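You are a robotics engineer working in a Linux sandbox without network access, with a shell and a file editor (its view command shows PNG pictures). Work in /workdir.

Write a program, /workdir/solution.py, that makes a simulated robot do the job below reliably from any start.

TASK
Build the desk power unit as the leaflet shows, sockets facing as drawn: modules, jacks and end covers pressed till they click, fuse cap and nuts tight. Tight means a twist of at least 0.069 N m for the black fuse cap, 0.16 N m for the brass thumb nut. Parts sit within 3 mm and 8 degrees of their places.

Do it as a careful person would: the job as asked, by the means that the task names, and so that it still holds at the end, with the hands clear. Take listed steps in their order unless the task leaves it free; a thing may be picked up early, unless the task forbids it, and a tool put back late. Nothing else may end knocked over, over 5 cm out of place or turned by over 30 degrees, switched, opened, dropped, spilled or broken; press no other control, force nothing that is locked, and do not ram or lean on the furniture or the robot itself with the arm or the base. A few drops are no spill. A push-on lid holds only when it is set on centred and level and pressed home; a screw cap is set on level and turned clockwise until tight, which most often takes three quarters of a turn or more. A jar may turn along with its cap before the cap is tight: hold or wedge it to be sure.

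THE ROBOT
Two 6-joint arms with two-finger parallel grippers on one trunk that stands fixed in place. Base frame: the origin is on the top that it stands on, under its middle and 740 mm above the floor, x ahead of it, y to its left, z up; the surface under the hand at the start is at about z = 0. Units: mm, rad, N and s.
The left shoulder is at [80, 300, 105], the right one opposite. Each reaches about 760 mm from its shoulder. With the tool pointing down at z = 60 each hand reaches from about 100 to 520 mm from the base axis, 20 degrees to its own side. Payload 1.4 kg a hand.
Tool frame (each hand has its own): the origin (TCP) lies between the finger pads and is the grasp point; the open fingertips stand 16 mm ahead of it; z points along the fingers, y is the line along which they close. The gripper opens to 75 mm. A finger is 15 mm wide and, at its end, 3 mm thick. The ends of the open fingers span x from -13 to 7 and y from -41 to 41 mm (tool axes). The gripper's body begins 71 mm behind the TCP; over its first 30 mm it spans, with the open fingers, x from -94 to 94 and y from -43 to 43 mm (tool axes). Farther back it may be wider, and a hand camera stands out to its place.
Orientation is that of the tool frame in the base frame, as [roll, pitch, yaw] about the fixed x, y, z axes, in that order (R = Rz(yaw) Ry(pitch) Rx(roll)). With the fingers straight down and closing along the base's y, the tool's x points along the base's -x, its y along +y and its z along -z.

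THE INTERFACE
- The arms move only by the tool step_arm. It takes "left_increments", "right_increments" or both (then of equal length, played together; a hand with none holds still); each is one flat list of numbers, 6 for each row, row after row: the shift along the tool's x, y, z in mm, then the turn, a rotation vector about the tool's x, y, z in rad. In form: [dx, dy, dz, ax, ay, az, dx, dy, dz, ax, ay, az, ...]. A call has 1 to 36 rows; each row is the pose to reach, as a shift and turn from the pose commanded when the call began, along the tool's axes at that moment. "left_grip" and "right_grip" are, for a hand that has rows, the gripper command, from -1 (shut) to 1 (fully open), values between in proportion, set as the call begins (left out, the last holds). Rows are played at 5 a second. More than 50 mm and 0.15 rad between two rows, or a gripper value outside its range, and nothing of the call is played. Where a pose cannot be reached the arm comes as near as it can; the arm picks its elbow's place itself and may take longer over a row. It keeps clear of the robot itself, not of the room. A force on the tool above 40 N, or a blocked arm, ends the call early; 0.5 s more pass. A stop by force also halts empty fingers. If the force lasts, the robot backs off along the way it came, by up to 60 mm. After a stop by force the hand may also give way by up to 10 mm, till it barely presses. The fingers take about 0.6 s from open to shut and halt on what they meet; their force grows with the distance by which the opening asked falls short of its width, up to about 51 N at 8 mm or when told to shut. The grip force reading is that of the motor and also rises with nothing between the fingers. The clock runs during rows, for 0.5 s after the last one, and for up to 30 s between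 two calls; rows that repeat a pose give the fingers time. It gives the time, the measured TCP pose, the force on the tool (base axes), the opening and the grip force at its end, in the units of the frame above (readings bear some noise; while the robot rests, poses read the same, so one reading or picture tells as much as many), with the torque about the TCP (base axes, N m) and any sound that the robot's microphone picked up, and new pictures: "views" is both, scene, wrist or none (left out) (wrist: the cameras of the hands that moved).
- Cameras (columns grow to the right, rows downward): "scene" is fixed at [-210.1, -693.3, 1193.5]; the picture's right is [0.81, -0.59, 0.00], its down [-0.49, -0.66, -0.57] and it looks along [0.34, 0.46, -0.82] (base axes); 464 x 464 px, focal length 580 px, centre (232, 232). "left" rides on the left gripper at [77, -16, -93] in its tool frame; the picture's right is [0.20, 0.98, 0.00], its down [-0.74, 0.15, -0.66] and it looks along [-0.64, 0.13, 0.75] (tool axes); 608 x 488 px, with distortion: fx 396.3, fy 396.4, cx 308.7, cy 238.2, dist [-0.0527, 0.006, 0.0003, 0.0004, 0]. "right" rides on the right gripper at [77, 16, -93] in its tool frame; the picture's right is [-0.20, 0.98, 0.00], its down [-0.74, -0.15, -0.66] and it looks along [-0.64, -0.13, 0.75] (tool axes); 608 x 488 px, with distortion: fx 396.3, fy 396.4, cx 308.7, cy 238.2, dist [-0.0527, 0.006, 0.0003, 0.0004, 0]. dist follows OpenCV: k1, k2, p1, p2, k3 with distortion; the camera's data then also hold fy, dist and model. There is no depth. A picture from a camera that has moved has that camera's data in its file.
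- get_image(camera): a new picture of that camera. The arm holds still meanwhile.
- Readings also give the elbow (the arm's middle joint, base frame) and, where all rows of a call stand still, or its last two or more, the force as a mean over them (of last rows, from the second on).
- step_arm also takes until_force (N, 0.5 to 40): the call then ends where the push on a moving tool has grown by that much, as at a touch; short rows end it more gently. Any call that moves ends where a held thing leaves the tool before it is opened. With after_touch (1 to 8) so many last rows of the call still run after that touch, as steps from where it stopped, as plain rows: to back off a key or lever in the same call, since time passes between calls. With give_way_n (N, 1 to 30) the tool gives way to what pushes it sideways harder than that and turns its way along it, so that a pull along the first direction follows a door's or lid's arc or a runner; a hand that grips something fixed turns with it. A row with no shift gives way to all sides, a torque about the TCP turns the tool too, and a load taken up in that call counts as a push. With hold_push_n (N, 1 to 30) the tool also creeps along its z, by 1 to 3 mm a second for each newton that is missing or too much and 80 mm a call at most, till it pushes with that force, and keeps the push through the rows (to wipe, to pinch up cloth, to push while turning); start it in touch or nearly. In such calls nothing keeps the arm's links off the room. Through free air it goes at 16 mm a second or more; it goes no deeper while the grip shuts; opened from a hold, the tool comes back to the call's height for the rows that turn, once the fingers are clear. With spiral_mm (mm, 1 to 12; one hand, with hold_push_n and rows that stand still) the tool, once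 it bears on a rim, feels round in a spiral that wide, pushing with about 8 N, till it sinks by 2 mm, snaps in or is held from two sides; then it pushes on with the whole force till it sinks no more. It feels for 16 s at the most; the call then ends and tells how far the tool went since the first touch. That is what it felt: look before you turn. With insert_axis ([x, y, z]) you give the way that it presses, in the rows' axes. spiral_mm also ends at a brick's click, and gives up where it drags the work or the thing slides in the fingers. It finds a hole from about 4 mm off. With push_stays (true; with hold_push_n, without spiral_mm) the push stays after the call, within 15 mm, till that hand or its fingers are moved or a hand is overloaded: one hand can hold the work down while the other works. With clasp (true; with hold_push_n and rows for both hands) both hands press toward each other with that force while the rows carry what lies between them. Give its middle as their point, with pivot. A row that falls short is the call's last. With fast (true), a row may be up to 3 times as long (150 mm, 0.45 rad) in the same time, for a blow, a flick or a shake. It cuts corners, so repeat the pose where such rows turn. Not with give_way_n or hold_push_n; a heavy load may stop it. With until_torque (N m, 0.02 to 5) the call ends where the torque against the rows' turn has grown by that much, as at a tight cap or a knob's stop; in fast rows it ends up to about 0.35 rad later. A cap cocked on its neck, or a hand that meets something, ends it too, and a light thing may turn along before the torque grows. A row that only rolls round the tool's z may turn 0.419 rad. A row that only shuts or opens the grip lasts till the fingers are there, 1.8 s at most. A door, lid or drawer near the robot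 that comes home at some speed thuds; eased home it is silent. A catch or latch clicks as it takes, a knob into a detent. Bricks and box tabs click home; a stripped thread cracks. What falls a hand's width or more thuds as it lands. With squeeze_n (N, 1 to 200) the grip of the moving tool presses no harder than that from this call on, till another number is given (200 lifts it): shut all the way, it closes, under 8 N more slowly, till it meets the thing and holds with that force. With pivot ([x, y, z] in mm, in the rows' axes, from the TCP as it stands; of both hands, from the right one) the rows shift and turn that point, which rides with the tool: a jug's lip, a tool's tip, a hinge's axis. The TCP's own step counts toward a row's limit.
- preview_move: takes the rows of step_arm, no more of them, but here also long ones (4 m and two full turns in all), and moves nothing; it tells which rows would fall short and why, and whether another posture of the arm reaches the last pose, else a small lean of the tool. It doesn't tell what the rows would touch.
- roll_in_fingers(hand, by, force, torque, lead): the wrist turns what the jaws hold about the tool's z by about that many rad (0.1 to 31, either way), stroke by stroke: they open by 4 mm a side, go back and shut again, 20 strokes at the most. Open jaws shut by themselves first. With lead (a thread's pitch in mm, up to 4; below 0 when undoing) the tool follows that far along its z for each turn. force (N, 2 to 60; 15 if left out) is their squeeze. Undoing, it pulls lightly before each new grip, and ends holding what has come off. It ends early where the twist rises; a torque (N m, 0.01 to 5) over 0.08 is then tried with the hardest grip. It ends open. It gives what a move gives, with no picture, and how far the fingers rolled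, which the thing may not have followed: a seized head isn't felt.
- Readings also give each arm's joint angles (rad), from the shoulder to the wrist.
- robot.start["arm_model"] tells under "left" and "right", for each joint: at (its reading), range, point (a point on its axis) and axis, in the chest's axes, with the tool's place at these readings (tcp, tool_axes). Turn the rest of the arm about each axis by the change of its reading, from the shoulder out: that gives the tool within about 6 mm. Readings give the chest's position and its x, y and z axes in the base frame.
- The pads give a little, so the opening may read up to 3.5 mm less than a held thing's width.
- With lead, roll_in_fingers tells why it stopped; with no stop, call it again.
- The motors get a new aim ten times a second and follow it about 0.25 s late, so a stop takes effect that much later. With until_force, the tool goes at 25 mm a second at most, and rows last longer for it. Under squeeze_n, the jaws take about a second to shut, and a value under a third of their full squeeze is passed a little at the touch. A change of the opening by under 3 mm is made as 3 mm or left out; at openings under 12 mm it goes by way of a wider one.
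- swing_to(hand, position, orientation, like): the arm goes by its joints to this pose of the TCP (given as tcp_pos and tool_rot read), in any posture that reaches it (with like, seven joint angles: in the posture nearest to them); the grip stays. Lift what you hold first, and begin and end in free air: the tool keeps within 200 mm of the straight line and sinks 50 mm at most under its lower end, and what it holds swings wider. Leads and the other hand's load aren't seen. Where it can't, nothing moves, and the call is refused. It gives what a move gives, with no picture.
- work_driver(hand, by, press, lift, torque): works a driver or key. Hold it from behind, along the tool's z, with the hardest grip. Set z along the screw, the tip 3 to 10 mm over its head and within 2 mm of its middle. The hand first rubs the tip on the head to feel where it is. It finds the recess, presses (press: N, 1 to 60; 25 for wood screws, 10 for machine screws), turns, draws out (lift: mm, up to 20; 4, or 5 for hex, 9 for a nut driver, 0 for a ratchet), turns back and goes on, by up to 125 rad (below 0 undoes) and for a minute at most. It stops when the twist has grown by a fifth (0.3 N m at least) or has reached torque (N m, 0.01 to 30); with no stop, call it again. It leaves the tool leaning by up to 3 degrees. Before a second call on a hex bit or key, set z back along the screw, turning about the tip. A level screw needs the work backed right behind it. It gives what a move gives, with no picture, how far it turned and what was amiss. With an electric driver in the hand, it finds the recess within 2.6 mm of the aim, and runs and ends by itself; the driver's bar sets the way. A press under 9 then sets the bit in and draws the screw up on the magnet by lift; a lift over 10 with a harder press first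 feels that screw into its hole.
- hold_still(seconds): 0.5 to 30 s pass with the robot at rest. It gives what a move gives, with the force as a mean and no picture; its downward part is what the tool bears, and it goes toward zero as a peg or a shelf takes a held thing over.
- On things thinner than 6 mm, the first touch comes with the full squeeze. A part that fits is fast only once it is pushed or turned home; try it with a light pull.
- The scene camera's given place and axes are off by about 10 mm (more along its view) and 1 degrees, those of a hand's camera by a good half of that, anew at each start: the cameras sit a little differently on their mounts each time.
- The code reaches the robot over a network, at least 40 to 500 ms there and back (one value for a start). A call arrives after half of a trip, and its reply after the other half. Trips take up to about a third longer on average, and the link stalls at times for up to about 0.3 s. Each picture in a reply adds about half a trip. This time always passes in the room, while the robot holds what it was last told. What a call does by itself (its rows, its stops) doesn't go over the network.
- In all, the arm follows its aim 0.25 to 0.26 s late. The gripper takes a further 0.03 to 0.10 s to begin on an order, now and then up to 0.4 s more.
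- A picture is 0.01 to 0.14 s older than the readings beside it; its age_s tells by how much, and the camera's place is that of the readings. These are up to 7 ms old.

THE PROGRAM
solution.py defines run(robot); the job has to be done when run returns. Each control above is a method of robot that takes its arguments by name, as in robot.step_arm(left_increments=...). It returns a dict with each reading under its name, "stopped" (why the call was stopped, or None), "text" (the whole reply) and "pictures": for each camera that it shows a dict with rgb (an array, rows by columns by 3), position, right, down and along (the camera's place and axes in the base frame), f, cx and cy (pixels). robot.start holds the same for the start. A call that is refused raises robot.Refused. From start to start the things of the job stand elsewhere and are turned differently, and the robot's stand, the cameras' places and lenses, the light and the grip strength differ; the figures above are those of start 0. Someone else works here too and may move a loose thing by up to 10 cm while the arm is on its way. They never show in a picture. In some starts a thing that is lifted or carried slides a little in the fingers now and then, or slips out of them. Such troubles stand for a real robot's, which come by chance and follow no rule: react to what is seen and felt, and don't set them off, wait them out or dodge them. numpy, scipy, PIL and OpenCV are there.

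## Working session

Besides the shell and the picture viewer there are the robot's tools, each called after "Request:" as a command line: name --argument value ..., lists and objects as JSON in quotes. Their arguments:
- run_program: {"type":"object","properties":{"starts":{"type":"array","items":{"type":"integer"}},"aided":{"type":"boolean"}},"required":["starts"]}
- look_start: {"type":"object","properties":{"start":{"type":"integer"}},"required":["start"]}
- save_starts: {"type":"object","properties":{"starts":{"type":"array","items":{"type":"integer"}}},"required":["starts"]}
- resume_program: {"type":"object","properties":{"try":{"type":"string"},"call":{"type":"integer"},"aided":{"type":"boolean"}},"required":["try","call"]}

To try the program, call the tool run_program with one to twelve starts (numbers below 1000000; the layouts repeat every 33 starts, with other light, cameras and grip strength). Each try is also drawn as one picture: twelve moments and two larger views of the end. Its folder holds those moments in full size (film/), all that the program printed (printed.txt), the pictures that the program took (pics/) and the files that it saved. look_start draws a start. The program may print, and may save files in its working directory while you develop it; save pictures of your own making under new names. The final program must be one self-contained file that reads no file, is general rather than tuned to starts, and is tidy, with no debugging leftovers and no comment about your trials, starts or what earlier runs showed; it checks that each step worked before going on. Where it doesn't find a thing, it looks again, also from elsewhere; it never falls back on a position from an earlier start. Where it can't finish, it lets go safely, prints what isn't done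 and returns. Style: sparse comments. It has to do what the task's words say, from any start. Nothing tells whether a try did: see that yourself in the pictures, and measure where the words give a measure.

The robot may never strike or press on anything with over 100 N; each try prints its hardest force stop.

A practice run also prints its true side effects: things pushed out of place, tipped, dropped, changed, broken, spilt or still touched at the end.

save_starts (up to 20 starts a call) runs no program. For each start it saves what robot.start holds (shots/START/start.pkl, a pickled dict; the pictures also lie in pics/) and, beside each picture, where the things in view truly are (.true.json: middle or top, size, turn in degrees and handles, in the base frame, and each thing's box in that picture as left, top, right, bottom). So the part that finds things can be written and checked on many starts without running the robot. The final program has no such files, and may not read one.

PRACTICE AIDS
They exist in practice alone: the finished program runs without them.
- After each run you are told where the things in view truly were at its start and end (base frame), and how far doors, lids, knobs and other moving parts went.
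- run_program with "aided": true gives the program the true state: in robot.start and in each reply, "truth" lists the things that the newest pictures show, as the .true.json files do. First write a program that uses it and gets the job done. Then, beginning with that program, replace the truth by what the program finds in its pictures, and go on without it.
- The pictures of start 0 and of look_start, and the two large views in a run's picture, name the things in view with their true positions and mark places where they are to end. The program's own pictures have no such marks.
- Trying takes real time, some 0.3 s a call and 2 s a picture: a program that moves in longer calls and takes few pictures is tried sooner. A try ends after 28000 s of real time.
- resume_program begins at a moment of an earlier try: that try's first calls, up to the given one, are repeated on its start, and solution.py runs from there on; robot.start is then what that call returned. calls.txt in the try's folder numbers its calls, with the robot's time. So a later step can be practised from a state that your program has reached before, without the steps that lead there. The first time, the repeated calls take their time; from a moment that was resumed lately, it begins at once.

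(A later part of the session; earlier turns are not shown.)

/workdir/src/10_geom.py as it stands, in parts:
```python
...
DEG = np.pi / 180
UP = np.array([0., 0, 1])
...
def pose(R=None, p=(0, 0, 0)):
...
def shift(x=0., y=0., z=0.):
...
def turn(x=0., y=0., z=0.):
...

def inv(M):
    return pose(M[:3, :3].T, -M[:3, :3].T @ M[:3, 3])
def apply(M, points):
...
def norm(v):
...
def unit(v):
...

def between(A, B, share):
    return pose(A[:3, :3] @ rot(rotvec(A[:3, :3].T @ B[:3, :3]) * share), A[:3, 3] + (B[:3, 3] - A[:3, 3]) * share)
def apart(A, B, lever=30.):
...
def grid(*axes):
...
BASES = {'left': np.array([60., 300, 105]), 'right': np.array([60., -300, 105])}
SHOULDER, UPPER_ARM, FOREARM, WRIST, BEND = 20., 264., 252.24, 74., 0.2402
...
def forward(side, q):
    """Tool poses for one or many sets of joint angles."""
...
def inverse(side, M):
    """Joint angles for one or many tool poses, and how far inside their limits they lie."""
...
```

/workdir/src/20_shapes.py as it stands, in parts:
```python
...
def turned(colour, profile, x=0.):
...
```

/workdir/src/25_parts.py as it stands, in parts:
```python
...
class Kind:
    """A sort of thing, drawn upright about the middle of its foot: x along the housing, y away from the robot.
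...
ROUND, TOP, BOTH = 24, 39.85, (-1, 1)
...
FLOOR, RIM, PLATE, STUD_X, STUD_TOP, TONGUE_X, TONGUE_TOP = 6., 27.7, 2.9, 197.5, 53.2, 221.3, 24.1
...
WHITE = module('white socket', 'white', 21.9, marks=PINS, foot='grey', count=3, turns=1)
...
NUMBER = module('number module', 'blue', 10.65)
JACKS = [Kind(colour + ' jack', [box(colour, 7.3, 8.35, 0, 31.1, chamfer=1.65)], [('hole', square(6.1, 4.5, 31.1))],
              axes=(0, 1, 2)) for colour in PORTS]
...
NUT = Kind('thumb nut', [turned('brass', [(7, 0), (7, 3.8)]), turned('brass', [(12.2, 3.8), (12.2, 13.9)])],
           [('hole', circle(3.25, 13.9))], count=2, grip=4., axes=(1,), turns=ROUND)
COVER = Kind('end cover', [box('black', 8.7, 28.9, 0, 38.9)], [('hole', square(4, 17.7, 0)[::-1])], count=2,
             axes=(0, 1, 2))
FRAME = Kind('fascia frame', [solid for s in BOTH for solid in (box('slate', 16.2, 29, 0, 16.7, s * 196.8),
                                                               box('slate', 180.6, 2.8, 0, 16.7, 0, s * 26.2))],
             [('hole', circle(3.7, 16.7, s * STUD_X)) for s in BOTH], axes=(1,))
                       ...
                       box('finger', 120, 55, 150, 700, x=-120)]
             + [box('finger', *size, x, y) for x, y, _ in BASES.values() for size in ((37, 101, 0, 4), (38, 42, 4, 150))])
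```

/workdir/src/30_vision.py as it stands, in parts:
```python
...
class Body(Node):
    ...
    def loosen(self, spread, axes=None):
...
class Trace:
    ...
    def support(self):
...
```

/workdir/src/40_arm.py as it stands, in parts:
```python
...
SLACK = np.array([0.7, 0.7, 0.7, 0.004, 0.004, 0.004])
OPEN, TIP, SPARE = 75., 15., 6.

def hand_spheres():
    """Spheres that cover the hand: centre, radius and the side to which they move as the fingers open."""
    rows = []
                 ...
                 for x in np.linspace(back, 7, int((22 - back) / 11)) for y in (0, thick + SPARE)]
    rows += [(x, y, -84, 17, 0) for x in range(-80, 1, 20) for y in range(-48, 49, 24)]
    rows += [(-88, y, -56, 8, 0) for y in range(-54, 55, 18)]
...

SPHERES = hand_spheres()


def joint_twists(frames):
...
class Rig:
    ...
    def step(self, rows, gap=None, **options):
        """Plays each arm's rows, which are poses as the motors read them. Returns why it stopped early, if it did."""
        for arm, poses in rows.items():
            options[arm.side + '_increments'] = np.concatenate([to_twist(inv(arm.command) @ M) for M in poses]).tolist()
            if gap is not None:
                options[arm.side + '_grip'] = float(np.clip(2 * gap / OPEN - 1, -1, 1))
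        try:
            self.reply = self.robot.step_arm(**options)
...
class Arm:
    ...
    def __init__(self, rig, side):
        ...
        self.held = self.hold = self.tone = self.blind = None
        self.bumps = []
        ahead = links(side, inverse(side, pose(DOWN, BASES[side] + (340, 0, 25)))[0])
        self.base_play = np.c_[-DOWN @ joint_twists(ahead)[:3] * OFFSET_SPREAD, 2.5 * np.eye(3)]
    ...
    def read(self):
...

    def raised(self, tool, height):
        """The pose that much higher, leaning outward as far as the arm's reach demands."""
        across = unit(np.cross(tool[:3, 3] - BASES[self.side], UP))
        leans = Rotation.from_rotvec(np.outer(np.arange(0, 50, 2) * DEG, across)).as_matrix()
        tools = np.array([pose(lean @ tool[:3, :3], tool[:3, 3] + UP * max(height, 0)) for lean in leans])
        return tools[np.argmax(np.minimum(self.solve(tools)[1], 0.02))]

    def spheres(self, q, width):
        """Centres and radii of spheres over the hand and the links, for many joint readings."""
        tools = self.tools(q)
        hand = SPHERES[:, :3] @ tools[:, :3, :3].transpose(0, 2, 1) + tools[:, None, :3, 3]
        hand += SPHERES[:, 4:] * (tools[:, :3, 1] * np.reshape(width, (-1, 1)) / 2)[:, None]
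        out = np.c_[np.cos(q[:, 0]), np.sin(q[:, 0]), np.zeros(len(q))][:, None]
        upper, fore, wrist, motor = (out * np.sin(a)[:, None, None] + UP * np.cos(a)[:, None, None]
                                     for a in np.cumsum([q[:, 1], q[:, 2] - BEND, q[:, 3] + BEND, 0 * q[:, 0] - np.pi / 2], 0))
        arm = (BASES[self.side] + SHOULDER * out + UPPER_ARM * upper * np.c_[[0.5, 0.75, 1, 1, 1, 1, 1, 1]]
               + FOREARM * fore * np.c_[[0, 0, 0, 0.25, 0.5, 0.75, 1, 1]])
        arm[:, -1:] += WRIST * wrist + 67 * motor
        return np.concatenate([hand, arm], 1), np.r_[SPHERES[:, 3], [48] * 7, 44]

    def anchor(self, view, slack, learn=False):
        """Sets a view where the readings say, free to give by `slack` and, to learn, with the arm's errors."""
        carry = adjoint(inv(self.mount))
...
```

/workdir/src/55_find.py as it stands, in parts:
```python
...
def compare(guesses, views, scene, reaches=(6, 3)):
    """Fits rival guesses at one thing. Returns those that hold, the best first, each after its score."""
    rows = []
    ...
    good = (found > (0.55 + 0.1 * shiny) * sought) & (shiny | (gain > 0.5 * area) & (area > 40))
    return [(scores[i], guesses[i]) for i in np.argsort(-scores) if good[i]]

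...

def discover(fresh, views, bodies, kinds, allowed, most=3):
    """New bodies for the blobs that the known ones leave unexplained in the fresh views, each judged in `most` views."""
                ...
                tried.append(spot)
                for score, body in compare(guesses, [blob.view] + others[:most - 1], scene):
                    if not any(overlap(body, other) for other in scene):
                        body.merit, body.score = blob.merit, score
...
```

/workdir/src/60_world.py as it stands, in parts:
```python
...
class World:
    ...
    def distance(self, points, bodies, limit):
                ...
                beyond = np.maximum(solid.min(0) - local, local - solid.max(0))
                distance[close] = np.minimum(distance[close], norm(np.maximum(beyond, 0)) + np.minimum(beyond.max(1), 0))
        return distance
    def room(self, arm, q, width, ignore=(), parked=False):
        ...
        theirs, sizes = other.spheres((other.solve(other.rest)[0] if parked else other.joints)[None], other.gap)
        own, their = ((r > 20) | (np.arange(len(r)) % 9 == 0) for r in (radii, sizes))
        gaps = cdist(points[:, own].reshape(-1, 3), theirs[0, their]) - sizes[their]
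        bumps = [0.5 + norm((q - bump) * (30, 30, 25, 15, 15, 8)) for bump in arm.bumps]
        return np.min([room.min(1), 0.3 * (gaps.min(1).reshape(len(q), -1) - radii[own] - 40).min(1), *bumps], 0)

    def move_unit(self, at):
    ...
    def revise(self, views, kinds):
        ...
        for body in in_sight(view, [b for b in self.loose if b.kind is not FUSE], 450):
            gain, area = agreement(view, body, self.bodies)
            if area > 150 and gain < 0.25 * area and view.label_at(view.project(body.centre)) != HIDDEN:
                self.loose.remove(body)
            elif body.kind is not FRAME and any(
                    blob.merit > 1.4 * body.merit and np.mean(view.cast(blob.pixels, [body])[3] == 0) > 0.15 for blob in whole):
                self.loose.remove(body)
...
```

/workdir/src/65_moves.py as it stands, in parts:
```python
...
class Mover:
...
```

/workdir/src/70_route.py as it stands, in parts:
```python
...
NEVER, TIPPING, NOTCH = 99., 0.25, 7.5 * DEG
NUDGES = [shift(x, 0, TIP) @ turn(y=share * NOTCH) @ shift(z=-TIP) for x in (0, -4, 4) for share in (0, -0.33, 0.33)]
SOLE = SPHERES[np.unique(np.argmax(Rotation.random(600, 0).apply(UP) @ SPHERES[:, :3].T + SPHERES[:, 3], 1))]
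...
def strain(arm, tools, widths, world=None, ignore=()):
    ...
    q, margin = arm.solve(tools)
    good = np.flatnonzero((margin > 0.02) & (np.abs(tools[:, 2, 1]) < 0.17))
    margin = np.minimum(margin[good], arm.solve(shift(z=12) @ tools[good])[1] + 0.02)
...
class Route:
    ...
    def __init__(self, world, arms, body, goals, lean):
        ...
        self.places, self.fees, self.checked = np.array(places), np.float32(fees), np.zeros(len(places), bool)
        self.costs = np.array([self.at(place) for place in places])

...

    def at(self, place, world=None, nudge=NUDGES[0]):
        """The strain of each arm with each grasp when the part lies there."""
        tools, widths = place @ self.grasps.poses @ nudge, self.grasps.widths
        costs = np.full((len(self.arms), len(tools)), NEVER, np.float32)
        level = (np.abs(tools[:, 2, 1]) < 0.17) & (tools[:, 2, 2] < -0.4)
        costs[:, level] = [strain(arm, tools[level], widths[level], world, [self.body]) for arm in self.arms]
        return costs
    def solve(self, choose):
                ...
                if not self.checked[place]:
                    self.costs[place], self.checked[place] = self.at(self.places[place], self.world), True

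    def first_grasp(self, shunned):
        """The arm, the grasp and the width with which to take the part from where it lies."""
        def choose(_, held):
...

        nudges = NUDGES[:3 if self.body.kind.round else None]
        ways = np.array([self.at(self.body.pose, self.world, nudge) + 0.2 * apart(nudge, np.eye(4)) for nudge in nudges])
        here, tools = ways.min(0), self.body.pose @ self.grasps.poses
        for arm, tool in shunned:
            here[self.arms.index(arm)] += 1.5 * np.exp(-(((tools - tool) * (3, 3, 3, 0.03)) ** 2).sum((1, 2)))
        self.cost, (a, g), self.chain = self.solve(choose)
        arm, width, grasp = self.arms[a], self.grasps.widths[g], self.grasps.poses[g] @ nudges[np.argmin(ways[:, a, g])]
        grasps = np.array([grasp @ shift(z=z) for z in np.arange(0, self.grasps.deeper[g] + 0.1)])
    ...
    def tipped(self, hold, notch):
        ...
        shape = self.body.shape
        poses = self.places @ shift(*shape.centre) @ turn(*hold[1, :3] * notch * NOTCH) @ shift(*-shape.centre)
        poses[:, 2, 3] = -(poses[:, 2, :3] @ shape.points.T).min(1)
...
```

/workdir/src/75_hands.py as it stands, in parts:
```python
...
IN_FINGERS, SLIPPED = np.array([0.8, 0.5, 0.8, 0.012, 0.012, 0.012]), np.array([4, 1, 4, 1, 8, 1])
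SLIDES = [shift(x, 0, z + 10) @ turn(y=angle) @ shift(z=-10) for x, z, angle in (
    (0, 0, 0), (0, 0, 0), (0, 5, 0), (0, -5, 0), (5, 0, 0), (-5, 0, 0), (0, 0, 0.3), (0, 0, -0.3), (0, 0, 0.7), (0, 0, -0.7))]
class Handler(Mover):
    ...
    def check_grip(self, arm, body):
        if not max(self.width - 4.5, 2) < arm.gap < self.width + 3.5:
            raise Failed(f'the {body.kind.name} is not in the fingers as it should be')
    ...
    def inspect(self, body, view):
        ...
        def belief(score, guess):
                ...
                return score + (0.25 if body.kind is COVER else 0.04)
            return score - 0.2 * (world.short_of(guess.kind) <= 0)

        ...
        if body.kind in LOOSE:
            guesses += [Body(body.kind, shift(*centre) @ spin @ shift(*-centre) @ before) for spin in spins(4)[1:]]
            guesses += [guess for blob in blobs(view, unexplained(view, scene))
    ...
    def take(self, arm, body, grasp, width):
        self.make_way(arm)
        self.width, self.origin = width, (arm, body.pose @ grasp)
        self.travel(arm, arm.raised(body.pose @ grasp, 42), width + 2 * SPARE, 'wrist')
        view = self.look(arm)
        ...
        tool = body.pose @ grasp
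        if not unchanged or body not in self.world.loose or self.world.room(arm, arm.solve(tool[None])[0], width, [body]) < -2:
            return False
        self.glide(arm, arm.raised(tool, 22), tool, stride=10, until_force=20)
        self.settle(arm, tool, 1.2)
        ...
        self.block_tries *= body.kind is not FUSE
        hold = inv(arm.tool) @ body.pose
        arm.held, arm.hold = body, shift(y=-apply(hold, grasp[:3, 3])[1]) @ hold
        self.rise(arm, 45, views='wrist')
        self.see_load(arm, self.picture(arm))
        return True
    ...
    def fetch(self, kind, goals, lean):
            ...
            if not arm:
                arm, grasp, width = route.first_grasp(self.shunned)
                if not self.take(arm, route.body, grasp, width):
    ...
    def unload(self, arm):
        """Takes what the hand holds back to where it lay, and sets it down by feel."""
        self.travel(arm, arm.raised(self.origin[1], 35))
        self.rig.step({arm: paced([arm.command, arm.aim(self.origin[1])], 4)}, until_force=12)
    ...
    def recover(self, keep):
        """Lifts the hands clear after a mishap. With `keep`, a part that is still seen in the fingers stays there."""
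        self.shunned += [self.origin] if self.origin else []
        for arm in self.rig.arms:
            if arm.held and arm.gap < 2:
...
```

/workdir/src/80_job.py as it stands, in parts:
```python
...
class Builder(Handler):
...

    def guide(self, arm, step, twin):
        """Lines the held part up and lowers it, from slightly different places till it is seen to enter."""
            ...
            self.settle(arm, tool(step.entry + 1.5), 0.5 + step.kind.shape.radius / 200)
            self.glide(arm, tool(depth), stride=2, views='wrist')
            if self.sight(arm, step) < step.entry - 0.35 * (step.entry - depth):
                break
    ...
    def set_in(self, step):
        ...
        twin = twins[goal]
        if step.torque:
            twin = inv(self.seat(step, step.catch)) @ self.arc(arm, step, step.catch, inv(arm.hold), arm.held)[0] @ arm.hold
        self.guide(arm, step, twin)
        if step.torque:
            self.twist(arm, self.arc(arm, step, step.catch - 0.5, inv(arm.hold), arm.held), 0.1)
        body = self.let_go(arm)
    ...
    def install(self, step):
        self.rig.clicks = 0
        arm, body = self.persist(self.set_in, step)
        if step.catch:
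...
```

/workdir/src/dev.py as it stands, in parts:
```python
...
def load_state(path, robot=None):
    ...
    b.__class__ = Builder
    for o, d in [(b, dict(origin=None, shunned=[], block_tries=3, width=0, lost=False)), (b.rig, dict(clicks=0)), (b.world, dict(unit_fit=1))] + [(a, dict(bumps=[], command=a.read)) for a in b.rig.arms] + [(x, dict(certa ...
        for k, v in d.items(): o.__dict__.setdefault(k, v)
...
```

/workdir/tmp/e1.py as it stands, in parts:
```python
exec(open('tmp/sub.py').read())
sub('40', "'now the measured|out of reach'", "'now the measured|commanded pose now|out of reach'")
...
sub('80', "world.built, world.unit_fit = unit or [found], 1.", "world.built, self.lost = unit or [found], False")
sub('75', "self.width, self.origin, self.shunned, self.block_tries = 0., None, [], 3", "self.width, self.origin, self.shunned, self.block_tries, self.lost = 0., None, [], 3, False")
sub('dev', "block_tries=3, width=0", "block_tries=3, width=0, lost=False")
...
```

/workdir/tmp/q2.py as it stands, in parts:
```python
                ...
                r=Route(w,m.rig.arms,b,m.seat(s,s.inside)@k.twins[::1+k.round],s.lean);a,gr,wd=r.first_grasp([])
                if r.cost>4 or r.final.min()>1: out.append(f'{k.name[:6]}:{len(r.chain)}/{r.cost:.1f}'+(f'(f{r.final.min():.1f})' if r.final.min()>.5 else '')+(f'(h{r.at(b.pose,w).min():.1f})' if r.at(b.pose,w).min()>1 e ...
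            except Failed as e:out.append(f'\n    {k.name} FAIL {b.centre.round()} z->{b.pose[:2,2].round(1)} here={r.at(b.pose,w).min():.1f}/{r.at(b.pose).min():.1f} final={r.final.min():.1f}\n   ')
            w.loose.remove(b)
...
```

```bash
cd /workdir && cat > tmp/pv5.py <<'EOF'
__name__='x'
exec(open('tmp/pv3.py').read())
from scipy.optimize import least_squares
G=np.array([b[0] for b in B]);T=np.array([b[1] for b in B]);Q=inverse('right',T)[0]
T0=shift(*-BASES['right']*(1,1,0))@T;TY=np.array([turn(z=-q[0]) for q in Q])@T0
rng=np.random.default_rng(int(sys.argv[1]))
def sd(p,c,h): d=np.abs(p-c)-h; return norm(np.maximum(d,0))+np.minimum(d.max(-1),0)
def D(x):
    S=x[11:].reshape(-1,5);P=S[:,:3]+np.outer(S[:,4]/30,(0,1,0))*(G[:,None,None]-34)/2
    A,Y=(P@M[:,:3,:3].transpose(0,2,1)+M[:,None,:3,3] for M in(T0,TY))
    return np.array([sd(A,0,x[:3]),norm(Y-x[3:6])-x[6],norm(Y-x[7:10])-x[10]])-S[:,3]
x=np.r_[37,101,56,20,0,105,50,0,0,80,45,np.array([(85,16,-105,22,0),(80,16,-75,15,0),(-35,0,-70,48,0),(-44,0,-130,42,0)]+[(a,s*b,c,r,s*30) for s in BOTH for a,b,c,r in((-3,19,5,12),(-20,22,-20,20),(-65,30,-50,20))]).ravel()]
def opt(x,softs):
    v=x.copy()
    for soft in softs: x=least_squares(lambda x:np.r_[-soft*np.logaddexp.reduce(-D(x).min(0)/soft,1),(x-v)*.02,(x[0]-37)*3],x,loss='soft_l1',f_scale=1,max_nfev=14).x
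    return np.abs(D(x).min((0,2))).mean(),x
c,x=opt(x,(3,1,.2));t=time.time()
while time.time()-t<200:
    d=D(x);e=d.min((0,2));S=x[11:].reshape(-1,5);use=np.bincount(d.min(0).argmin(1),minlength=len(S));S=S[use>3]
    i=rng.choice(len(e),p=np.maximum(e,0)**2/(np.maximum(e,0)**2).sum());r=rng.uniform(8,30)
    cen=apply(inv(TY[i]),x[3:6]);near_=S[np.argmin(norm(S[:,:3]-cen)-S[:,3]+rng.normal(0,8,len(S))),:3]+rng.normal(0,10,3)
    p=cen+unit(near_-cen)*(x[6]+r)
    c2,x2=opt(np.r_[x[:11],S.ravel(),p,r,0],(1,.2))
    if c2<c*.985:c,x=c2,x2
d=D(x);e=d.min((0,2));S=x[11:].reshape(-1,5)
print(round(c,2),x[:11].round(),np.bincount(d.min(2).argmin(0)),np.percentile(e,[0,1,5,25,50,75,95,99,100]).round(1));print(np.c_[S,np.bincount(d.min(0).argmin(1),minlength=len(S))][np.argsort(S[:,2])].round().astype(int).tolist())
pickle.dump(x,open(f'tmp/fit{sys.argv[1]}.pkl','wb'))
EOF
python3 tmp/pv5.py 1 & python3 tmp/pv5.py 2; wait
```

```text
1.61 [ 49. 107.  60.  25.   2. 104.  54.  48.  65.  67.   6.] [ 323 1035    7] [-17.2  -7.6  -4.5  -0.8   0.    0.9   4.    7.   13.1]
[[85, 19, -114, 5, 4, 28], [87, 20, -108, 4, -19, 43], [71, 14, -105, 5, -3, 27], [-5, -38, -82, -3, 4, 47], [95, 19, -76, -10, -2, 54], [-68, 1, -74, 34, 32, 77], [72, 23, -72, 2, -7, 172], [-1, -35, -70, 0, -30, 116], [-42, 0, -66, 35, -30, 150], [-8, 16, -59, 20, 30, 205], [0, -34, -54, -1, -31, 59], [2, -30, -41, -2, -30, 61], [-4, -16, -20, 5, -17, 59], [-94, -79, -19, -32, 27, 24], [66, 15, -13, -29, -6, 35], [-2, 16, 3, 2, 35, 107], [-2, -15, 4, 1, -27, 101]]
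1.53 [ 38.  95.  53.  25.   1. 104.  41.  54.  66.  67.  -4.] [ 329 1022   14] [-19.4  -6.9  -3.7  -0.9  -0.    0.9   3.8   7.1  12.2]
[[87, 20, -110, 18, -9, 57], [73, 17, -106, 21, -3, 47], [-5, -39, -81, 10, 12, 47], [94, 19, -77, 4, 0, 67], [-20, 3, -75, 42, -2, 27], [-67, 1, -72, 48, 32, 87], [-1, -36, -69, 12, -30, 126], [4, 37, -63, 10, 0, 63], [-40, 0, -63, 47, -31, 139], [76, 43, -61, -6, -1, 77], [75, 17, -58, 3, 2, 65], [-8, 17, -57, 30, 34, 106], [0, -31, -45, 13, -30, 112], [-5, 15, -23, 20, 31, 64], [-93, -81, -21, -22, 26, 23], [-4, -16, -19, 18, -21, 62], [65, 15, -10, -19, -12, 30], [-4, -13, 5, 16, -30, 101], [7, 20, 14, 5, 28, 65]]
```

```bash
cd /workdir && cat > tmp/pv6.py <<'EOF'
__name__='x'
exec(open('tmp/pv3.py').read())
from scipy.optimize import least_squares
G=np.array([b[0] for b in B]);T=np.array([b[1] for b in B]);Q=inverse('right',T)[0]
T0=shift(*-BASES['right']*(1,1,0))@T;TY=np.array([turn(z=-q[0]) for q in Q])@T0
def sd(p,c,h): d=np.abs(p-c)-h; return norm(np.maximum(d,0))+np.minimum(d.max(-1),0)
fi=[tuple(r) for r in SPHERES[SPHERES[:,4]!=0]]
cam=[(84,17,-106,18,0),(76,17,-84,14,0)]+[(x,0,-122,20,0) for x in(25,55)];wr=[(-44,0,z,44,0) for z in(-125,-165)]
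for name,body,back in (('slim',(-24,0,24),()),('slim+back36',(-24,0,24),(-30,-15,0,15,30)),('slim+back',(-24,0,24),range(-54,55,18)),('fat',range(-48,49,24),range(-54,55,18))):
  gs=[[f for f in fi if f[0]>-45],[f for f in fi if f[0]<=-45],[(x,y,-84,17,0) for x in range(-80,1,20) for y in body],[(-88,y,-56,8,0) for y in back],cam,wr]
  S=np.array(sum(gs,[]));grp=np.repeat(range(6),[len(g) for g in gs])
  P=S[:,:3]+np.outer(S[:,4],(0,1,0))*(G[:,None,None]-12)/2
  A,Y=(P@M[:,:3,:3].transpose(0,2,1)+M[:,None,:3,3] for M in(T0,TY))
  def D(x): return np.array([sd(A,0,x[:3])-x[3],norm(Y-(x[4],0,x[5]))-x[6]])-S[:,3]
  x=least_squares(lambda x:np.r_[D(x).min((0,2)),x[0]-37],[37,101,53,8,25,104,55],loss='soft_l1',f_scale=2).x
  d=D(x);e=d.min((0,2));g=grp[d.min(0).argmin(1)];w=d.min(2).argmin(0)
  print(name,x.round(),np.abs(e).mean().round(1),np.percentile(e,[1,5,25,75,95,99]).round())
  for k,n in enumerate('finger fback body back cam wrist'.split()):
    if name[-1] in'm6' : print('   ',n,*[f'{((g==k)&(w==j)).sum()} {np.percentile(e[(g==k)&(w==j)],[5,50,95]).round()}' for j in(0,1) if ((g==k)&(w==j)).any()])
EOF
python3 tmp/pv6.py
```

```text
slim [ 46. 107.  59.  -6.  22. 104.  47.] 3.1 [-13.  -7.  -2.   2.   7.  13.]
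    finger 241 [-6. -0.  5.] 472 [-3. -0.  6.]
    fback 52 [-4.  0.  6.] 47 [-2.  2.  5.]
    body 8 [-5.  1.  6.] 211 [-9. -0.  3.]
    back
    cam 16 [-11.  -4.   2.] 306 [-13.   0.  11.]
    wrist 12 [-12.  -5.  -1.]
slim+back36 [ 46. 107.  59.  -7.  22. 104.  47.] 3.1 [-13.  -7.  -2.   2.   7.  13.]
    finger 241 [-6. -0.  5.] 472 [-3. -0.  6.]
    fback 48 [-4.  0.  6.] 47 [-2.  2.  5.]
    body 8 [-5.  1.  7.] 211 [-9. -0.  3.]
    back 4 [-3. -0.  2.]
    cam 16 [-11.  -4.   2.] 306 [-13.   0.  11.]
    wrist 12 [-12.  -5.  -1.]
slim+back [ 45. 102.  58.  -4.  24. 105.  45.] 3.3 [-17.  -8.  -2.   2.   7.  13.]
fat [ 67. 121.  78. -24.  24. 130.  33.] 5.5 [-14. -10.  -5.   4.  12.  18.]
```

```bash
cd /workdir && cat > tmp/pv7.py <<'EOF'
__name__='x'
exec(open('tmp/pv3.py').read())
from scipy.optimize import least_squares
G=np.array([b[0] for b in B]);T=np.array([b[1] for b in B]);Q=inverse('right',T)[0]
T0=shift(*-BASES['right']*(1,1,0))@T;TY=np.array([turn(z=-q[0]) for q in Q])@T0
def sd(p,c,h): d=np.abs(p-c)-h; return norm(np.maximum(d,0))+np.minimum(d.max(-1),0)
def DD(S):
  P=S[:,:3]+np.outer(S[:,4],(0,1,0))*(G[:,None,None]-12)/2
  A,Y=(P@M[:,:3,:3].transpose(0,2,1)+M[:,None,:3,3] for M in(T0,TY))
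  return (np.minimum(sd(A,0,(40,101,53)),norm(Y-(20,0,105))-48)-S[:,3]).min(1)
rest=DD(np.array([tuple(r) for r in SPHERES[SPHERES[:,4]!=0]]+[(x,y,-84,17,0) for x in range(-80,1,20) for y in (-24,0,24)]+[(-44,0,z,42,0) for z in(-125,-165)]))
for x0 in ([84,17,-106,18,76,17,-84,14],[86,7,-104,14,82,27,-104,14,82,17,-82,12],[86,7,-104,14,82,27,-104,14,86,7,-86,10,82,27,-86,10]):
  def E(x): return np.minimum(rest,DD(np.c_[x.reshape(-1,4),np.zeros(len(x)//4)]))
  x=least_squares(lambda x:np.r_[E(x),(x-x0)*.3],x0,loss='soft_l1',f_scale=2).x;e=E(x)
  print(x.round(),np.abs(e).mean().round(2),np.percentile(e[e<rest],[1,5,25,75,95,99]).round(),np.percentile(e,[1,5,25,75,95,99]).round())
for b in (25,0,-122),(55,0,-122),(25,8,-115),(55,12,-115):
  print(b,np.percentile(DD(np.array([[*b,0,0.]])),[0,1,3]).round())
EOF
python3 tmp/pv7.py
```

```text
[  83.   17. -108.   17.   77.   21.  -71.    9.] 2.69 [-14.  -6.  -2.   2.   5.  15.] [-10.  -5.  -1.   3.   5.  11.]
[  84.   17. -108.   17.   80.   18. -107.   16.   77.   21.  -71.    9.] 2.69 [-14.  -6.  -2.   2.   5.  15.] [-10.  -5.  -1.   3.   5.  11.]
[  89.   19. -113.   13.   73.   16. -107.   17.   88.   20.  -81.    7.   71.   22.  -61.    5.] 2.57 [-10.  -7.  -2.   2.   5.  11.] [-10.  -5.  -1.   3.   5.  10.]
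(25, 0, -122) [-1. 13. 25.]
(55, 0, -122) [-6.  8. 19.]
(25, 8, -115) [ 8. 17. 23.]
(55, 12, -115) [ 7. 13. 21.]
```

```bash
cd /workdir && cat > tmp/e2.py <<'EOF'
exec(open('tmp/sub.py').read())
cut('40', "    rows += [(x, y, -84, 17, 0)", "\n\nSPHERES =", '''    rows += [(x, y, -84, 18, 0) for x in range(-80, 1, 20) for y in (-24, 0, 24)]
    rows += [(-88, y, -56, 8, 0) for y in range(-45, 46, 15)] + [(-44, 0, z, 43, 0) for z in (-125, -165)]
    camera = [(25, 8, -115, 15), (55, 12, -115, 13), (73, 16, -107, 18), (89, 19, -113, 14), (88, 20, -81, 8), (71, 22, -61, 5)]
    return np.array(rows + [(*row, 0) for row in camera])
''')
sub('40', '"""Spheres that cover the hand:', '"""Spheres that cover the right hand:')
sub('40', """        for arm, poses in rows.items():
            arm.command = arm.read if re.search('now the measured|commanded pose now|out of reach', self.reply['text']) else poses[-1]
""", """        for arm, poses in rows.items():
            arm.command = arm.read if re.search('commanded pose (is )?now|out of reach', self.reply['text']) else poses[-1]
            if 'out of reach' in self.reply['text'] and apart(arm.read, poses[-1], 100) > 8:
                return f'the {arm.side} hand fell short'
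""")
sub('40', """        self.bumps = []
""", """        self.bumps, mirror = [], -np.sign(BASES[side][1])
        self.hand = SPHERES * (1, mirror, 1, 1, mirror)
""")
cut('40', "    def raised(self", "        out = np.c_[np.cos", '''    def raised(self, tool, height):
        """The pose that much higher, away from the shoulder, and leaning outward as far as the arm's reach demands."""
        out = (tool[:3, 3] - BASES[self.side]) * (1, 1, 0)
        spot = tool[:3, 3] + UP * max(height, 0) + unit(out) * max(min(height - 20, 170 - norm(out)), 0)
        leans = Rotation.from_rotvec(np.outer(np.arange(0, 50, 2) * DEG, np.cross(unit(out), UP))).as_matrix()
        tools = np.array([pose(lean @ tool[:3, :3], spot) for lean in leans])
        return tools[np.argmax(np.minimum(self.solve(tools)[1], 0.02))]

    def hand_at(self, tools, width):
        centres = self.hand[:, :3] @ tools[:, :3, :3].transpose(0, 2, 1) + tools[:, None, :3, 3]
        return centres + self.hand[:, 4:] * (tools[:, :3, 1] * np.reshape(width, (-1, 1)) / 2)[:, None]

    def leeway(self, q, width):
        """How much nearer to its own foot and shoulder the robot would let the hand come."""
        points = self.hand_at(forward(self.side, q), width) - BASES[self.side]
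        foot = np.abs(points + BASES[self.side] * UP) - FOOT
        shoulder = norm(points - SHOULDER * np.c_[np.cos(q[:, 0]), np.sin(q[:, 0]), np.zeros(len(q))][:, None]) - 48
        return (np.minimum(outside(foot), shoulder) - self.hand[:, 3]).min(1)

    def spheres(self, q, width):
        """Centres and radii of spheres over the hand and the links, for many joint readings."""
''')
sub('40', "np.concatenate([hand, arm], 1)", "np.concatenate([self.hand_at(self.tools(q), width), arm], 1)")
sub('40', "OPEN, TIP, SPARE = 75., 15., 6.", "OPEN, TIP, SPARE, FOOT = 75., 15., 6., (40, 101, 53)")
sub('10', """def between(""", '''def outside(beyond):
    """The distance from a box, given how far beyond its faces a point lies along each axis."""
    return norm(np.maximum(beyond, 0)) + np.minimum(beyond.max(-1), 0)


def between(''')
sub('60', "norm(np.maximum(beyond, 0)) + np.minimum(beyond.max(1), 0))", "outside(beyond))")
sub('60', "((r > 20) | (np.arange", "((r > 12) | (np.arange")
sub('60', """        return np.min([room.min(1), 0.3 * (gaps.min(1).reshape(len(q), -1) - radii[own] - 40).min(1), *bumps], 0)
""", """        gaps = gaps.min(1).reshape(len(q), -1) - radii[own]
        return np.min([room.min(1), 0.3 * (gaps.min(1) - 40), (arm.leeway(q, width) + 6) / 4, *bumps], 0)
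""")
sub('25', "(38, 42, 4, 150)", "(30, 34, 4, 135)")
sub('70', "(margin > 0.02) & (np.abs(tools[:, 2, 1]) < 0.17))", "(margin > 0.02) & (np.abs(tools[:, 2, 1]) < 0.17) & (tools[:, 2, 0] < 0.66))")
sub('70', "def first_grasp(self, shunned):\n        \"\"\"The arm, the grasp and the width with which to take the part from where it lies.", "def first_grasp(self, used):\n        \"\"\"The arm, the grasp and the width with which to take the part from where it lies; rather none used before.")
cut('70', "        here, tools = ways.min(0)", "        self.cost, (a, g)", """        here = ways.min(0)
        for arm, grasp in used:
            here[self.arms.index(arm)] += np.exp(-(((self.grasps.poses - grasp)[:, :3, :3] * 2.5) ** 2).sum((1, 2)))
""")
sub('75', "self.shunned, self.block_tries", "self.used, self.block_tries")
sub('75', "self.width, self.origin = width, (arm, body.pose @ grasp)\n", "self.width, self.origin = width, body.pose @ grasp\n        self.used.append((arm, grasp))\n")
sub('75', "[body]) < -2:\n", "[body]) < -2:\n            self.used.pop()\n")
sub('75', "route.first_grasp(self.shunned)", "route.first_grasp(self.used)")
sub('75', "self.origin[1]", "self.origin", 0)
sub('75', "        self.shunned += [self.origin] if self.origin else []\n", "")
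sub('80', "        self.rig.clicks = 0\n", "        self.rig.clicks, self.used = 0, []\n")
sub('dev', "shunned=[]", "used=[]")
sub('dev', "dict(bumps=[], command=a.read)", "dict(bumps=[], command=a.read, hand=SPHERES * (1, -np.sign(BASES[a.side][1]), 1, 1, -np.sign(BASES[a.side][1])))")
sub('55', """                for score, body in compare(guesses, [blob.view] + others[:most - 1], scene):
""", """                rivals = compare(guesses, [blob.view] + others[:most - 1], scene)
                for score, body in sorted(rivals, key=lambda pair: surplus(pair[1], bodies + new) - pair[0]):
""")
sub('55', """def discover(""", '''def surplus(guess, bodies):
    """What speaks against a guess because all of its kind are known already."""
    return 0.2 * (sum(body.kind is guess.kind for body in bodies) >= guess.kind.count)


def discover(''')
sub('55', "Returns those that hold, the best first, each after its score.", "Returns those that hold, each after its score.")
sub('55', "for i in np.argsort(-scores) if good[i]]", "for i in np.flatnonzero(good)]")
sub('75', "score - 0.2 * (world.short_of(guess.kind) <= 0)", "score - surplus(guess, world.bodies)")
sub('60', """            elif body.kind is not FRAME and any(
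                    blob.merit > 1.4 * body.merit and""", """            elif body.kind is not FRAME and any(
                    blob.merit > needed and""")
sub('60', """            gain, area = agreement(view, body, self.bodies)
""", """            gain, area = agreement(view, body, self.bodies)
            needed = body.merit * (0.7 if self.short_of(body.kind) < 0 else 1.4)
""")
EOF
python3 tmp/e2.py && cat > tmp/stud.py <<'EOF'
import os; os.environ['QUIET']='1'
exec(open('tmp/lib.py').read())
K=Kind('stud',[turned('metal',[(2.8,RIM),(2.8,STUD_TOP-1.5),(1.6,STUD_TOP)])])
for ck,ns in (357,(374,375)),(381,(396,440,487,492)),(523,(528,539,544,554,569,584,605)):
  for n in ns:
    b=at_call('018_start11',ck,n);a=b.rig.arms[0];v=b.picture(a);w=b.world
    for _ in range(3): w.locate(v)
    if n<535: s=Body(K,w.built[0].pose@shift(STUD_X));s.loosen((2,2,0,0,0,0));sc=w.built[1:];t=fit([(v,s)],sc,(8,4,3))
    else:
        R=[]
        for z in 0,3,6: s=Body(NUT,w.built[0].pose@shift(-STUD_X,0,RIM+16.7+z));s.loosen((2,2,3,0,0,0));t=fit([(v,s)],w.built,(8,4,3));R.append((support(t),s,t))
        _,s,t=max(R,key=lambda r:r[0])
    if n<535: s=Body(K,w.built[0].pose@shift(-STUD_X));s.loosen((2,2,0,0,0,0));t=fit([(v,s)],sc,(8,4,3))
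    print(n,round(w.unit_fit,2),(inv(w.built[0].pose)@s.pose)[:3,3].round(1),round(support(t),2),'eye',apply(inv(w.built[0].pose),v.eye).round())
EOF
python3 tmp/stud.py; python3 tmp/q2.py '009_start[12347]' 009_start9 '009_start1[689]' > tmp/o1.txt & python3 tmp/q2.py '016_*'; wait; cat tmp/o1.txt
```

```text
374 0.87 [-197.1   -0.     0. ] 0.77 eye [-205.  -54.  200.]
375 0.86 [-197.5    0.2    0. ] 0.79 eye [-205.  -53.  187.]
396 0.76 [-198.     0.3    0. ] 0.82 eye [-91.  58. 187.]
440 0.76 [-198.     0.1    0. ] 0.87 eye [-89.  56. 188.]
487 0.73 [-197.7   -0.2    0. ] 0.99 eye [-87.  58. 184.]
492 0.72 [-197.5    0.     0. ] 0.0 eye [-87.  56. 177.]
528 0.77 [-198.8   -1.2    0. ] 0.47 eye [-171.   62.  196.]
539 0.76 [-197.9    0.3   50.3] 0.95 eye [-152.   69.  181.]
544 0.76 [-197.8    0.4   49.9] 0.9 eye [-153.   68.  173.]
554 0.76 [-197.8    0.4   49.3] 0.93 eye [-152.   68.  172.]
569 0.74 [-197.9    0.3   47.8] 0.91 eye [-151.   66.  169.]
584 0.74 [-197.8    0.3   46.5] 0.9 eye [-152.   65.  167.]
605 0.76 [-197.7    0.3   45.2] 0.92 eye [-151.   67.  167.]
016_start0 [282.  -2.] 10 number:2/6.5(h3.2) end co:1/2.6(f1.0) end co:2/4.0(f1.0)
016_start11 [285. 147.] 10 end co:1/2.9(f1.0) end co:1/3.1(f1.8)
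016_start17 [283.  45.] 9 end co:0/1.9(f1.0)
016_start5 [283.  -2.] 10 end co:1/2.6(f1.0) end co:2/3.9(f1.0)
009_start1 [283. 148.] 9 end co:0/1.4(f1.0) end co:2/4.9(f1.8)
009_start16 [284. 148.] 11 fuse c:4/11.7 end co:0/1.1(f1.0) end co:2/4.8(f1.8)
009_start18 [ 282. -152.] 10 number:2/6.4(h99.0) purple:2/5.7(h2.2) end co:1/3.4(f1.8) end co:2/4.3(f1.0)
009_start19 [ 283. -102.] 12 end co:0/1.8(f1.7) end co:1/2.2(f1.0)
009_start2 [284.  46.] 11 white :3/5.0 end co:0/1.1(f1.0) end co:1/3.8(f1.0)
009_start3 [283.  97.] 9 end co:0/1.1(f1.0) end co:1/2.4(f1.2)
009_start4 [281. 147.] 10 
    switch module FAIL [168. 316.  11.] z->[-1.   0.2] here=99.0/0.0 final=0.0
    end co:2/3.9(f1.0) end co:1/4.4(f1.8)
009_start7 [ 282. -151.] 9 end co:1/3.4(f1.8) end co:1/2.2(f1.0)
```

```bash
cd /workdir && cat > tmp/e3.py <<'EOF'
exec(open('tmp/sub.py').read())
sub('25', "197.5", "197.8")
cut('70', "NUDGES = ", "SOLE = ", """NUDGES = grid((0, -4, 4, -9, 9, -15, 15, -22, 22), (0, -NOTCH / 3, NOTCH / 3), (0, -0.17, 0.17)).reshape(-1, 3)
""")
sub('70', "np.array([self.at(place) for place in places])", "np.array([self.at(place @ self.grasps.poses) for place in places])")
cut('70', "    def at(self", "        costs = np.full((len(self.arms)", '''    def at(self, tools, world=None):
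        """The strain of each arm with each grasp, given the tool poses that these come to."""
''')
sub('70', "tools[level], widths[level]", "tools[level], self.grasps.widths[level]")
sub('70', "self.costs[place], self.checked[place] = self.at(self.places[place], self.world), True", "self.costs[place] = self.at(self.places[place] @ self.grasps.poses, self.world)\n                    self.checked[place] = True")
sub('70', "    def first_grasp(", '''    def nudged(self, slide, tilt, skew):
        """The tool poses of all grasps, slid along the part, tilted and skewed, and the strain of each."""
        body, shape = self.body, self.body.shape
        tools = body.pose @ self.grasps.poses @ about((0, 0, TIP), turn(y=tilt))
        tools[:, :3, 3] += slide * np.cross(tools[:, :3, 1], UP)
        tips = (inv(body.pose) @ tools @ (-1, 0, TIP - 3, 1))[:, :3]
        off = (outside(np.abs(tips - shape.centre) - (shape.high - shape.centre)) > -3) | bool(slide and body.kind.round)
        tools = about(body.centre, turn(z=skew)) @ tools
        fee = 0.15 * abs(slide) + 6 * abs(tilt) + (2 if body.kind.round else 15) * abs(skew)
        return tools, self.at(tools, self.world) + NEVER * off + fee

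    def first_grasp(''')
cut('70', "        nudges = NUDGES[", "        here = ways", """        tools, ways = (np.array(column) for column in zip(*(self.nudged(*nudge) for nudge in NUDGES)))
""")
sub('70', "self.grasps.poses[g] @ nudges[np.argmin(ways[:, a, g])]", "inv(self.body.pose) @ tools[np.argmin(ways[:, a, g]), g]")
sub('70', "self.places @ shift(*shape.centre) @ turn(*hold[1, :3] * notch * NOTCH) @ shift(*-shape.centre)", "self.places @ about(shape.centre, turn(*hold[1, :3] * notch * NOTCH))")
sub('10', "def inv(M):", """def about(point, M):
    return shift(*point) @ M @ shift(*-np.array(point))


def inv(M):""")
sub('75', "shift(x, 0, z + 10) @ turn(y=angle) @ shift(z=-10)", "shift(x, 0, z) @ about((0, 0, 10), turn(y=angle))")
sub('75', "shift(*centre) @ spin @ shift(*-centre) @ before", "about(centre, spin) @ before")
sub('75', "self.width - 4.5", "self.width - 6.5")
sub('75', """        hold = inv(arm.tool) @ body.pose
""", """        hold = inv(arm.tool) @ body.pose
        line = hold[:3, :3] @ (grasp[:3, 1] if body.kind.round else grasp[:3, 1].round())
        hold = about((0, 0, 10), turn(*np.cross(line, (0, 1, 0)))) @ hold
""")
EOF
python3 tmp/e3.py; sed -i 's/r.at(b.pose,w)/r.at(b.pose@r.grasps.poses,w)/g; s/r.at(b.pose)/r.at(b.pose@r.grasps.poses)/' tmp/q2.py
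cat > tmp/mc.py <<'EOF'
import os; os.environ['QUIET']='1'
exec(open('tmp/lib.py').read())
m=load_state('runs/018_start11/ck_611.pkl');w=m.world;w.loose=[];w.move_unit(shift(283,0)@turn(z=-np.pi/2));rng=np.random.default_rng(0)
for r0 in map(int,sys.argv[1:]):
  for k in JACKS[0],NUMBER,WHITE,NUT,COVER:
    R=Route.__new__(Route);R.world,R.arms,R.grasps=w,m.rig.arms,Grasps(k);res=[];t=time.time()
    for i in range(14):
        a=rng.uniform(-.6,.6);rest=k.rests[0 if k in(WHITE,NUT) else 1 if k in JACKS else rng.integers(2)]
        R.body=Body(k,shift(60+r0*np.cos(a),-300+r0*np.sin(a))@turn(z=rng.uniform(0,7))@rest)
        c=np.array([R.nudged(*n)[1].min() for n in NUDGES]);res.append((c[0],c[NUDGES[:,2]==0].min(),c.min()))
    res=np.array(res);print(r0,k.name,'infeasible',(res>20).sum(0),'hard',(res>4).sum(0),round((time.time()-t)/14,1),flush=True)
EOF
python3 tmp/mc.py 85 95 > tmp/o1.txt & python3 tmp/mc.py 105 120 > tmp/o2.txt; wait; cat tmp/o1.txt tmp/o2.txt
```

```text
85 blue jack infeasible [8 4 1] hard [8 5 5] 0.7
85 number module infeasible [0 0 0] hard [2 0 0] 0.7
85 white socket infeasible [0 0 0] hard [0 0 0] 0.7
85 thumb nut infeasible [0 0 0] hard [0 0 0] 1.8
85 end cover infeasible [1 0 0] hard [1 0 0] 0.7
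95 blue jack infeasible [1 0 0] hard [1 0 0] 0.7
95 number module infeasible [0 0 0] hard [0 0 0] 0.6
95 white socket infeasible [0 0 0] hard [0 0 0] 0.7
95 thumb nut infeasible [0 0 0] hard [0 0 0] 1.5
95 end cover infeasible [1 0 0] hard [1 0 0] 0.7
105 blue jack infeasible [0 0 0] hard [0 0 0] 0.7
105 number module infeasible [0 0 0] hard [0 0 0] 0.7
105 white socket infeasible [0 0 0] hard [0 0 0] 0.8
105 thumb nut infeasible [0 0 0] hard [0 0 0] 1.7
105 end cover infeasible [0 0 0] hard [0 0 0] 0.7
120 blue jack infeasible [0 0 0] hard [0 0 0] 0.7
120 number module infeasible [0 0 0] hard [0 0 0] 0.6
120 white socket infeasible [0 0 0] hard [0 0 0] 0.7
120 thumb nut infeasible [0 0 0] hard [0 0 0] 1.4
120 end cover infeasible [0 0 0] hard [0 0 0] 0.7
```

```bash
cd /workdir; cat > tmp/e4.py <<'EOF'
exec(open('tmp/sub.py').read())
sub('80', """            self.glide(arm, tool(depth), stride=2, views='wrist')
""", """            if step.torque:
                self.feel(arm)
            else:
                self.glide(arm, tool(depth), stride=2, views='wrist')
""")
sub('80', "    def guide(", '''    def feel(self, arm):
        """Lets a cap or nut feel its way onto the thread."""
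        axis = -arm.tool[2, :3]
        self.rig.step({arm: [arm.command] * 6}, hold_push_n=4, spiral_mm=2.5, insert_axis=axis.tolist(), views='wrist')
        arm.command = arm.read @ shift(*1.5 * axis)

    def guide(''')
EOF
python3 tmp/e4.py; python3 tmp/q2.py '009_start[49]' '009_start18' 016_start0; ./mk x8;  echo '/workdir/runs/018_start11/ck_381.pkl' > tmp/resume.txt; head -3 runs/018_start11/calls.txt | cut -c1-150; tail -1 runs/018_start11/calls.txt | cut -c1-100
```

```text
009_start18 [ 282. -152.] 20 number:2/5.3(h99.0) purple:2/5.2(h2.2) end co:1/3.4(f1.8) end co:2/4.3(f1.0)
009_start4 [281. 147.] 21 switch:2/9.9(h99.0) end co:2/3.9(f1.0) end co:1/4.4(f1.8)
016_start0 [282.  -2.] 18 number:2/6.5(h3.2) end co:1/2.6(f1.0) end co:2/4.0(f1.0)
1 1.8 s step_arm
2 3.3 s step_arm
3 5.8 s step_arm
642 1594.5 s step_arm
```

Request:
resume_program --try "018_start11" --call 381

```text
start 11: the program ran to its end; ended at 2015 s after 315 calls; force stops 0; side effects: none; picture: runs/021_start11/film.png
truly, at the start (base frame, mm): cartridge fuse middle [423.0, -176.0, 21.0], turned -93.0 degrees; fascia frame middle [379.0, 162.0, 9.0], turned -88.0 degrees; black switch module middle [182.0, 231.0, 11.0], turned -127.0 degrees; yellow fuse module middle [245.0, 518.0, 23.0], turned -102.0 degrees; white socket module middle [188.0, 445.0, 20.0], turned -125.0 degrees; white socket module middle [371.0, 426.0, 20.0], turned -74.0 degrees; white socket module middle [298.0, 433.0, 20.0], turned -89.0 degrees; red socket module middle [555.0, 457.0, 20.0], turned 127.0 degrees; grey charger module middle [334.0, 549.0, 11.0], turned -65.0 degrees; black data module middle [209.0, -192.0, 20.0], turned -52.0 degrees; blue number module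 middle [302.0, -279.0, 11.0], turned -104.0 degrees; blue data jack middle [70.0, 91.0, 7.0], turned -47.0 degrees; green data jack middle [476.0, -202.0, 7.0], turned -179.0 degrees; orange data jack middle [464.0, 37.0, 7.0], turned -38.0 degrees; purple data jack middle [513.0, -145.0, 7.0], turned -148.0 degrees; black fuse cap middle [404.0, -245.0, 10.0], turned 79.0 degrees
truly, at the end (base frame, mm): fascia frame middle [272.0, 151.0, 37.0], turned -93.0 degrees; black switch module middle [282.0, 321.0, 28.0], turned 87.0 degrees; yellow fuse module middle [281.0, 298.0, 29.0], turned 87.0 degrees; white socket module middle [279.0, 265.0, 26.0], turned -94.0 degrees; white socket module middle [276.0, 220.0, 26.0], turned -94.0 degrees; white socket module middle [273.0, 175.0, 26.0], turned -94.0 degrees; red socket module middle [271.0, 130.0, 26.0], turned -94.0 degrees; grey charger module middle [269.0, 96.0, 26.0], turned 86.0 degrees; black data module middle [266.0, 39.0, 26.0], turned -93.0 degrees; blue data jack middle [267.0, 71.0, 42.0], turned 85.0 degrees; green data jack middle [266.0, 50.0, 42.0], turned 89.0 degrees; orange data jack middle [265.0, 29.0, 42.0], turned 87.0 degrees; black fuse cap middle [281.0, 298.0, 56.0], turned 179.0 degrees; brass thumb nut middle [283.0, 349.0, 52.0], turned -166.0 degrees; black end cover middle [395.0, 485.0, 20.0], turned -80.0 degrees; brass thumb nut middle [464.0, -579.0, 12.0], turned -60.0 degrees
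```

```bash
cd /workdir; tmp/t.sh '021*' | head -30; grep "checkpoint" runs/021_start11/trace.txt; grep -B3 -A4 -E "first touch|spiral|felt" runs/021_start11/trace.txt | grep -v " look \| load " | cut -c1-330 | head -40
```

```text
=== 021_start11
#### STEP 17 thumb nut
trying again: the thumb nut does not go in
      2 trying again: the thumb nut is not in the fingers as it should be
GIVING UP the thumb nut is not in the fingers as it should be
END built 18 t=2015.0
== checkpoint 430 step 14 t=1143.0 cpu=12 mem=135
== checkpoint 444 step 15 t=1175.9 cpu=17 mem=135
== checkpoint 534 step 16 t=1480.7 cpu=29 mem=135
  400 glide [285.5 293.6  78.7] miss [-1.  -0.2 -0.3] [ 0.  -0.   0.2] F [-0.3, -0.2, 0.3]
  401 glide [285.8 293.7  78.8] miss [-0.7 -0.1 -0.2] [ 0.  -0.   0.2] F [-1.5, -0.4, -0.9]
  402 glide [287.1 293.9  78.8] miss [ 0.5  0.1 -0.2] [ 0.   0.1 -0.2] F [-1.2, -1.2, 0.1]
   [403] the left tool went since the first touch: [-0.5, 0.1, -0.7]
  403 sight [0.4 0.5 4.1] tilt [-0.4 -1.4]
   [404] stopped in row 31 (left hand): the torque grew by the amount asked; the commanded pose is now the measured one
--
  455 glide [283.  347.7  76.6] miss [-0.8  1.  -0.3] [0.  0.  0.2] F [-1.2, -1.6, -1.8]
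  456 glide [283.6 347.   76. ] miss [-0.2  0.3 -0.9] [0.  0.1 0.1] F [-0.2, -0.3, 0.2]
  457 glide [283.4 347.   76.2] miss [-0.3  0.3 -0.7] [-0.   0.   0.1] F [0.3, 0.2, -1.1]
   [458] the left tool went since the first touch: [-1.1, -0.1, -3.8]
  458 sight [-0.1 -0.3  6.2] tilt [-0.6  0.7]
  459 twist arc 180 tq 0.10 turned -137 False M [-0.04 -0.19  0.07] F [ 5.7 -0.1  9.2] lag [ 1.5 -0.2 -1.  -0.3  0.8 -0.4]
--
  552 glide [284.8 -51.1  75. ] miss [ 0.4 -0.7 -0.9] [-0.2 -0.3  0.1] F [0.8, -0.8, -1.1]
  553 glide [284.5 -50.7  75.1] miss [ 0.2 -0.3 -0.8] [-0.2 -0.1  0.1] F [-0.3, -3.5, -2.5]
  554 glide [284.5 -50.7  75.2] miss [ 0.2 -0.3 -0.7] [-0.2 -0.1  0.1] F [-0.6, -2.3, -2.5]
   [555] the right tool went since the first touch: [-0.6, 0.0, 0.0]
  555 sight [0.8 1.4 9.4] tilt [-0.3 -1.7]
  556 glide [284.3 -50.8  75.6] miss [ 1.1 -0.7 -1.5] [-0.5 -0.2 -0.6] F [1.7, -2.7, -0.6]
--
  560 glide [284.4 -50.8  75. ] miss [ 1.4 -0.7 -0.6] [-0.4 -0.3 -0.5] F [4.7, -0.5, 0.2]
  561 glide [284.2 -50.7  75.3] miss [ 1.2 -0.6 -0.3] [-0.3 -0.3 -0.2] F [4.9, -0.2, 0.6]
  562 glide [284.1 -50.6  75.3] miss [ 1.1 -0.5 -0.3] [-0.3 -0.3 -0.2] F [4.7, -2.2, -1.5]
   [563] the right tool went since the first touch: [-0.3, 0.1, -0.2]
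  563 sight [1.  1.4 9.6] tilt [-0.3 -0.8]
  564 glide [283.8 -51.2  75.4] miss [ 1.2 -0.3 -1.5] [-0.4 -0.4  0.7] F [5.5, -0.4, 2.6]
--
  568 glide [283.5 -51.   74.4] miss [ 0.9  0.1 -1. ] [-0.1  0.2  0.7] F [4.0, -4.1, -1.1]
  569 glide [283.2 -50.9  74.5] miss [ 0.6  0.1 -0.9] [ 0.1 -0.4  0.1] F [4.3, -2.0, -2.3]
  570 glide [283.2 -50.9  74.5] miss [ 0.6  0.1 -0.9] [ 0.1 -0.4  0.1] F [4.4, -3.0, -0.7]
   [571] the right tool went since the first touch: [0.0, 0.4, -0.2]
  571 sight [0.4 1.1 8.9] tilt [-0.8  0.6]
  572 glide [283.5 -50.3  74.8] miss [ 0.2  0.3 -2. ] [-0.   0.3 -0.7] F [1.6, -1.5, 0.6]
--
  576 glide [283.5 -51.1  74.4] miss [ 0.4 -0.6 -1. ] [-0.2  0.1 -0.6] F [4.7, -2.3, 3.2]
  577 glide [283.5 -51.1  74.7] miss [ 0.4 -0.6 -0.7] [ 0.  -0.1 -0.4] F [4.3, -0.3, 1.6]
  578 glide [283.8 -50.9  74.6] miss [ 0.6 -0.5 -0.8] [-0.1 -0.   0. ] F [1.6, -6.1, 0.1]
   [579] the right tool went since the first touch: [-0.4, 0.1, 0.0]
  579 sight [0.9 1.3 9.7] tilt [ 0.1 -1.1]
```

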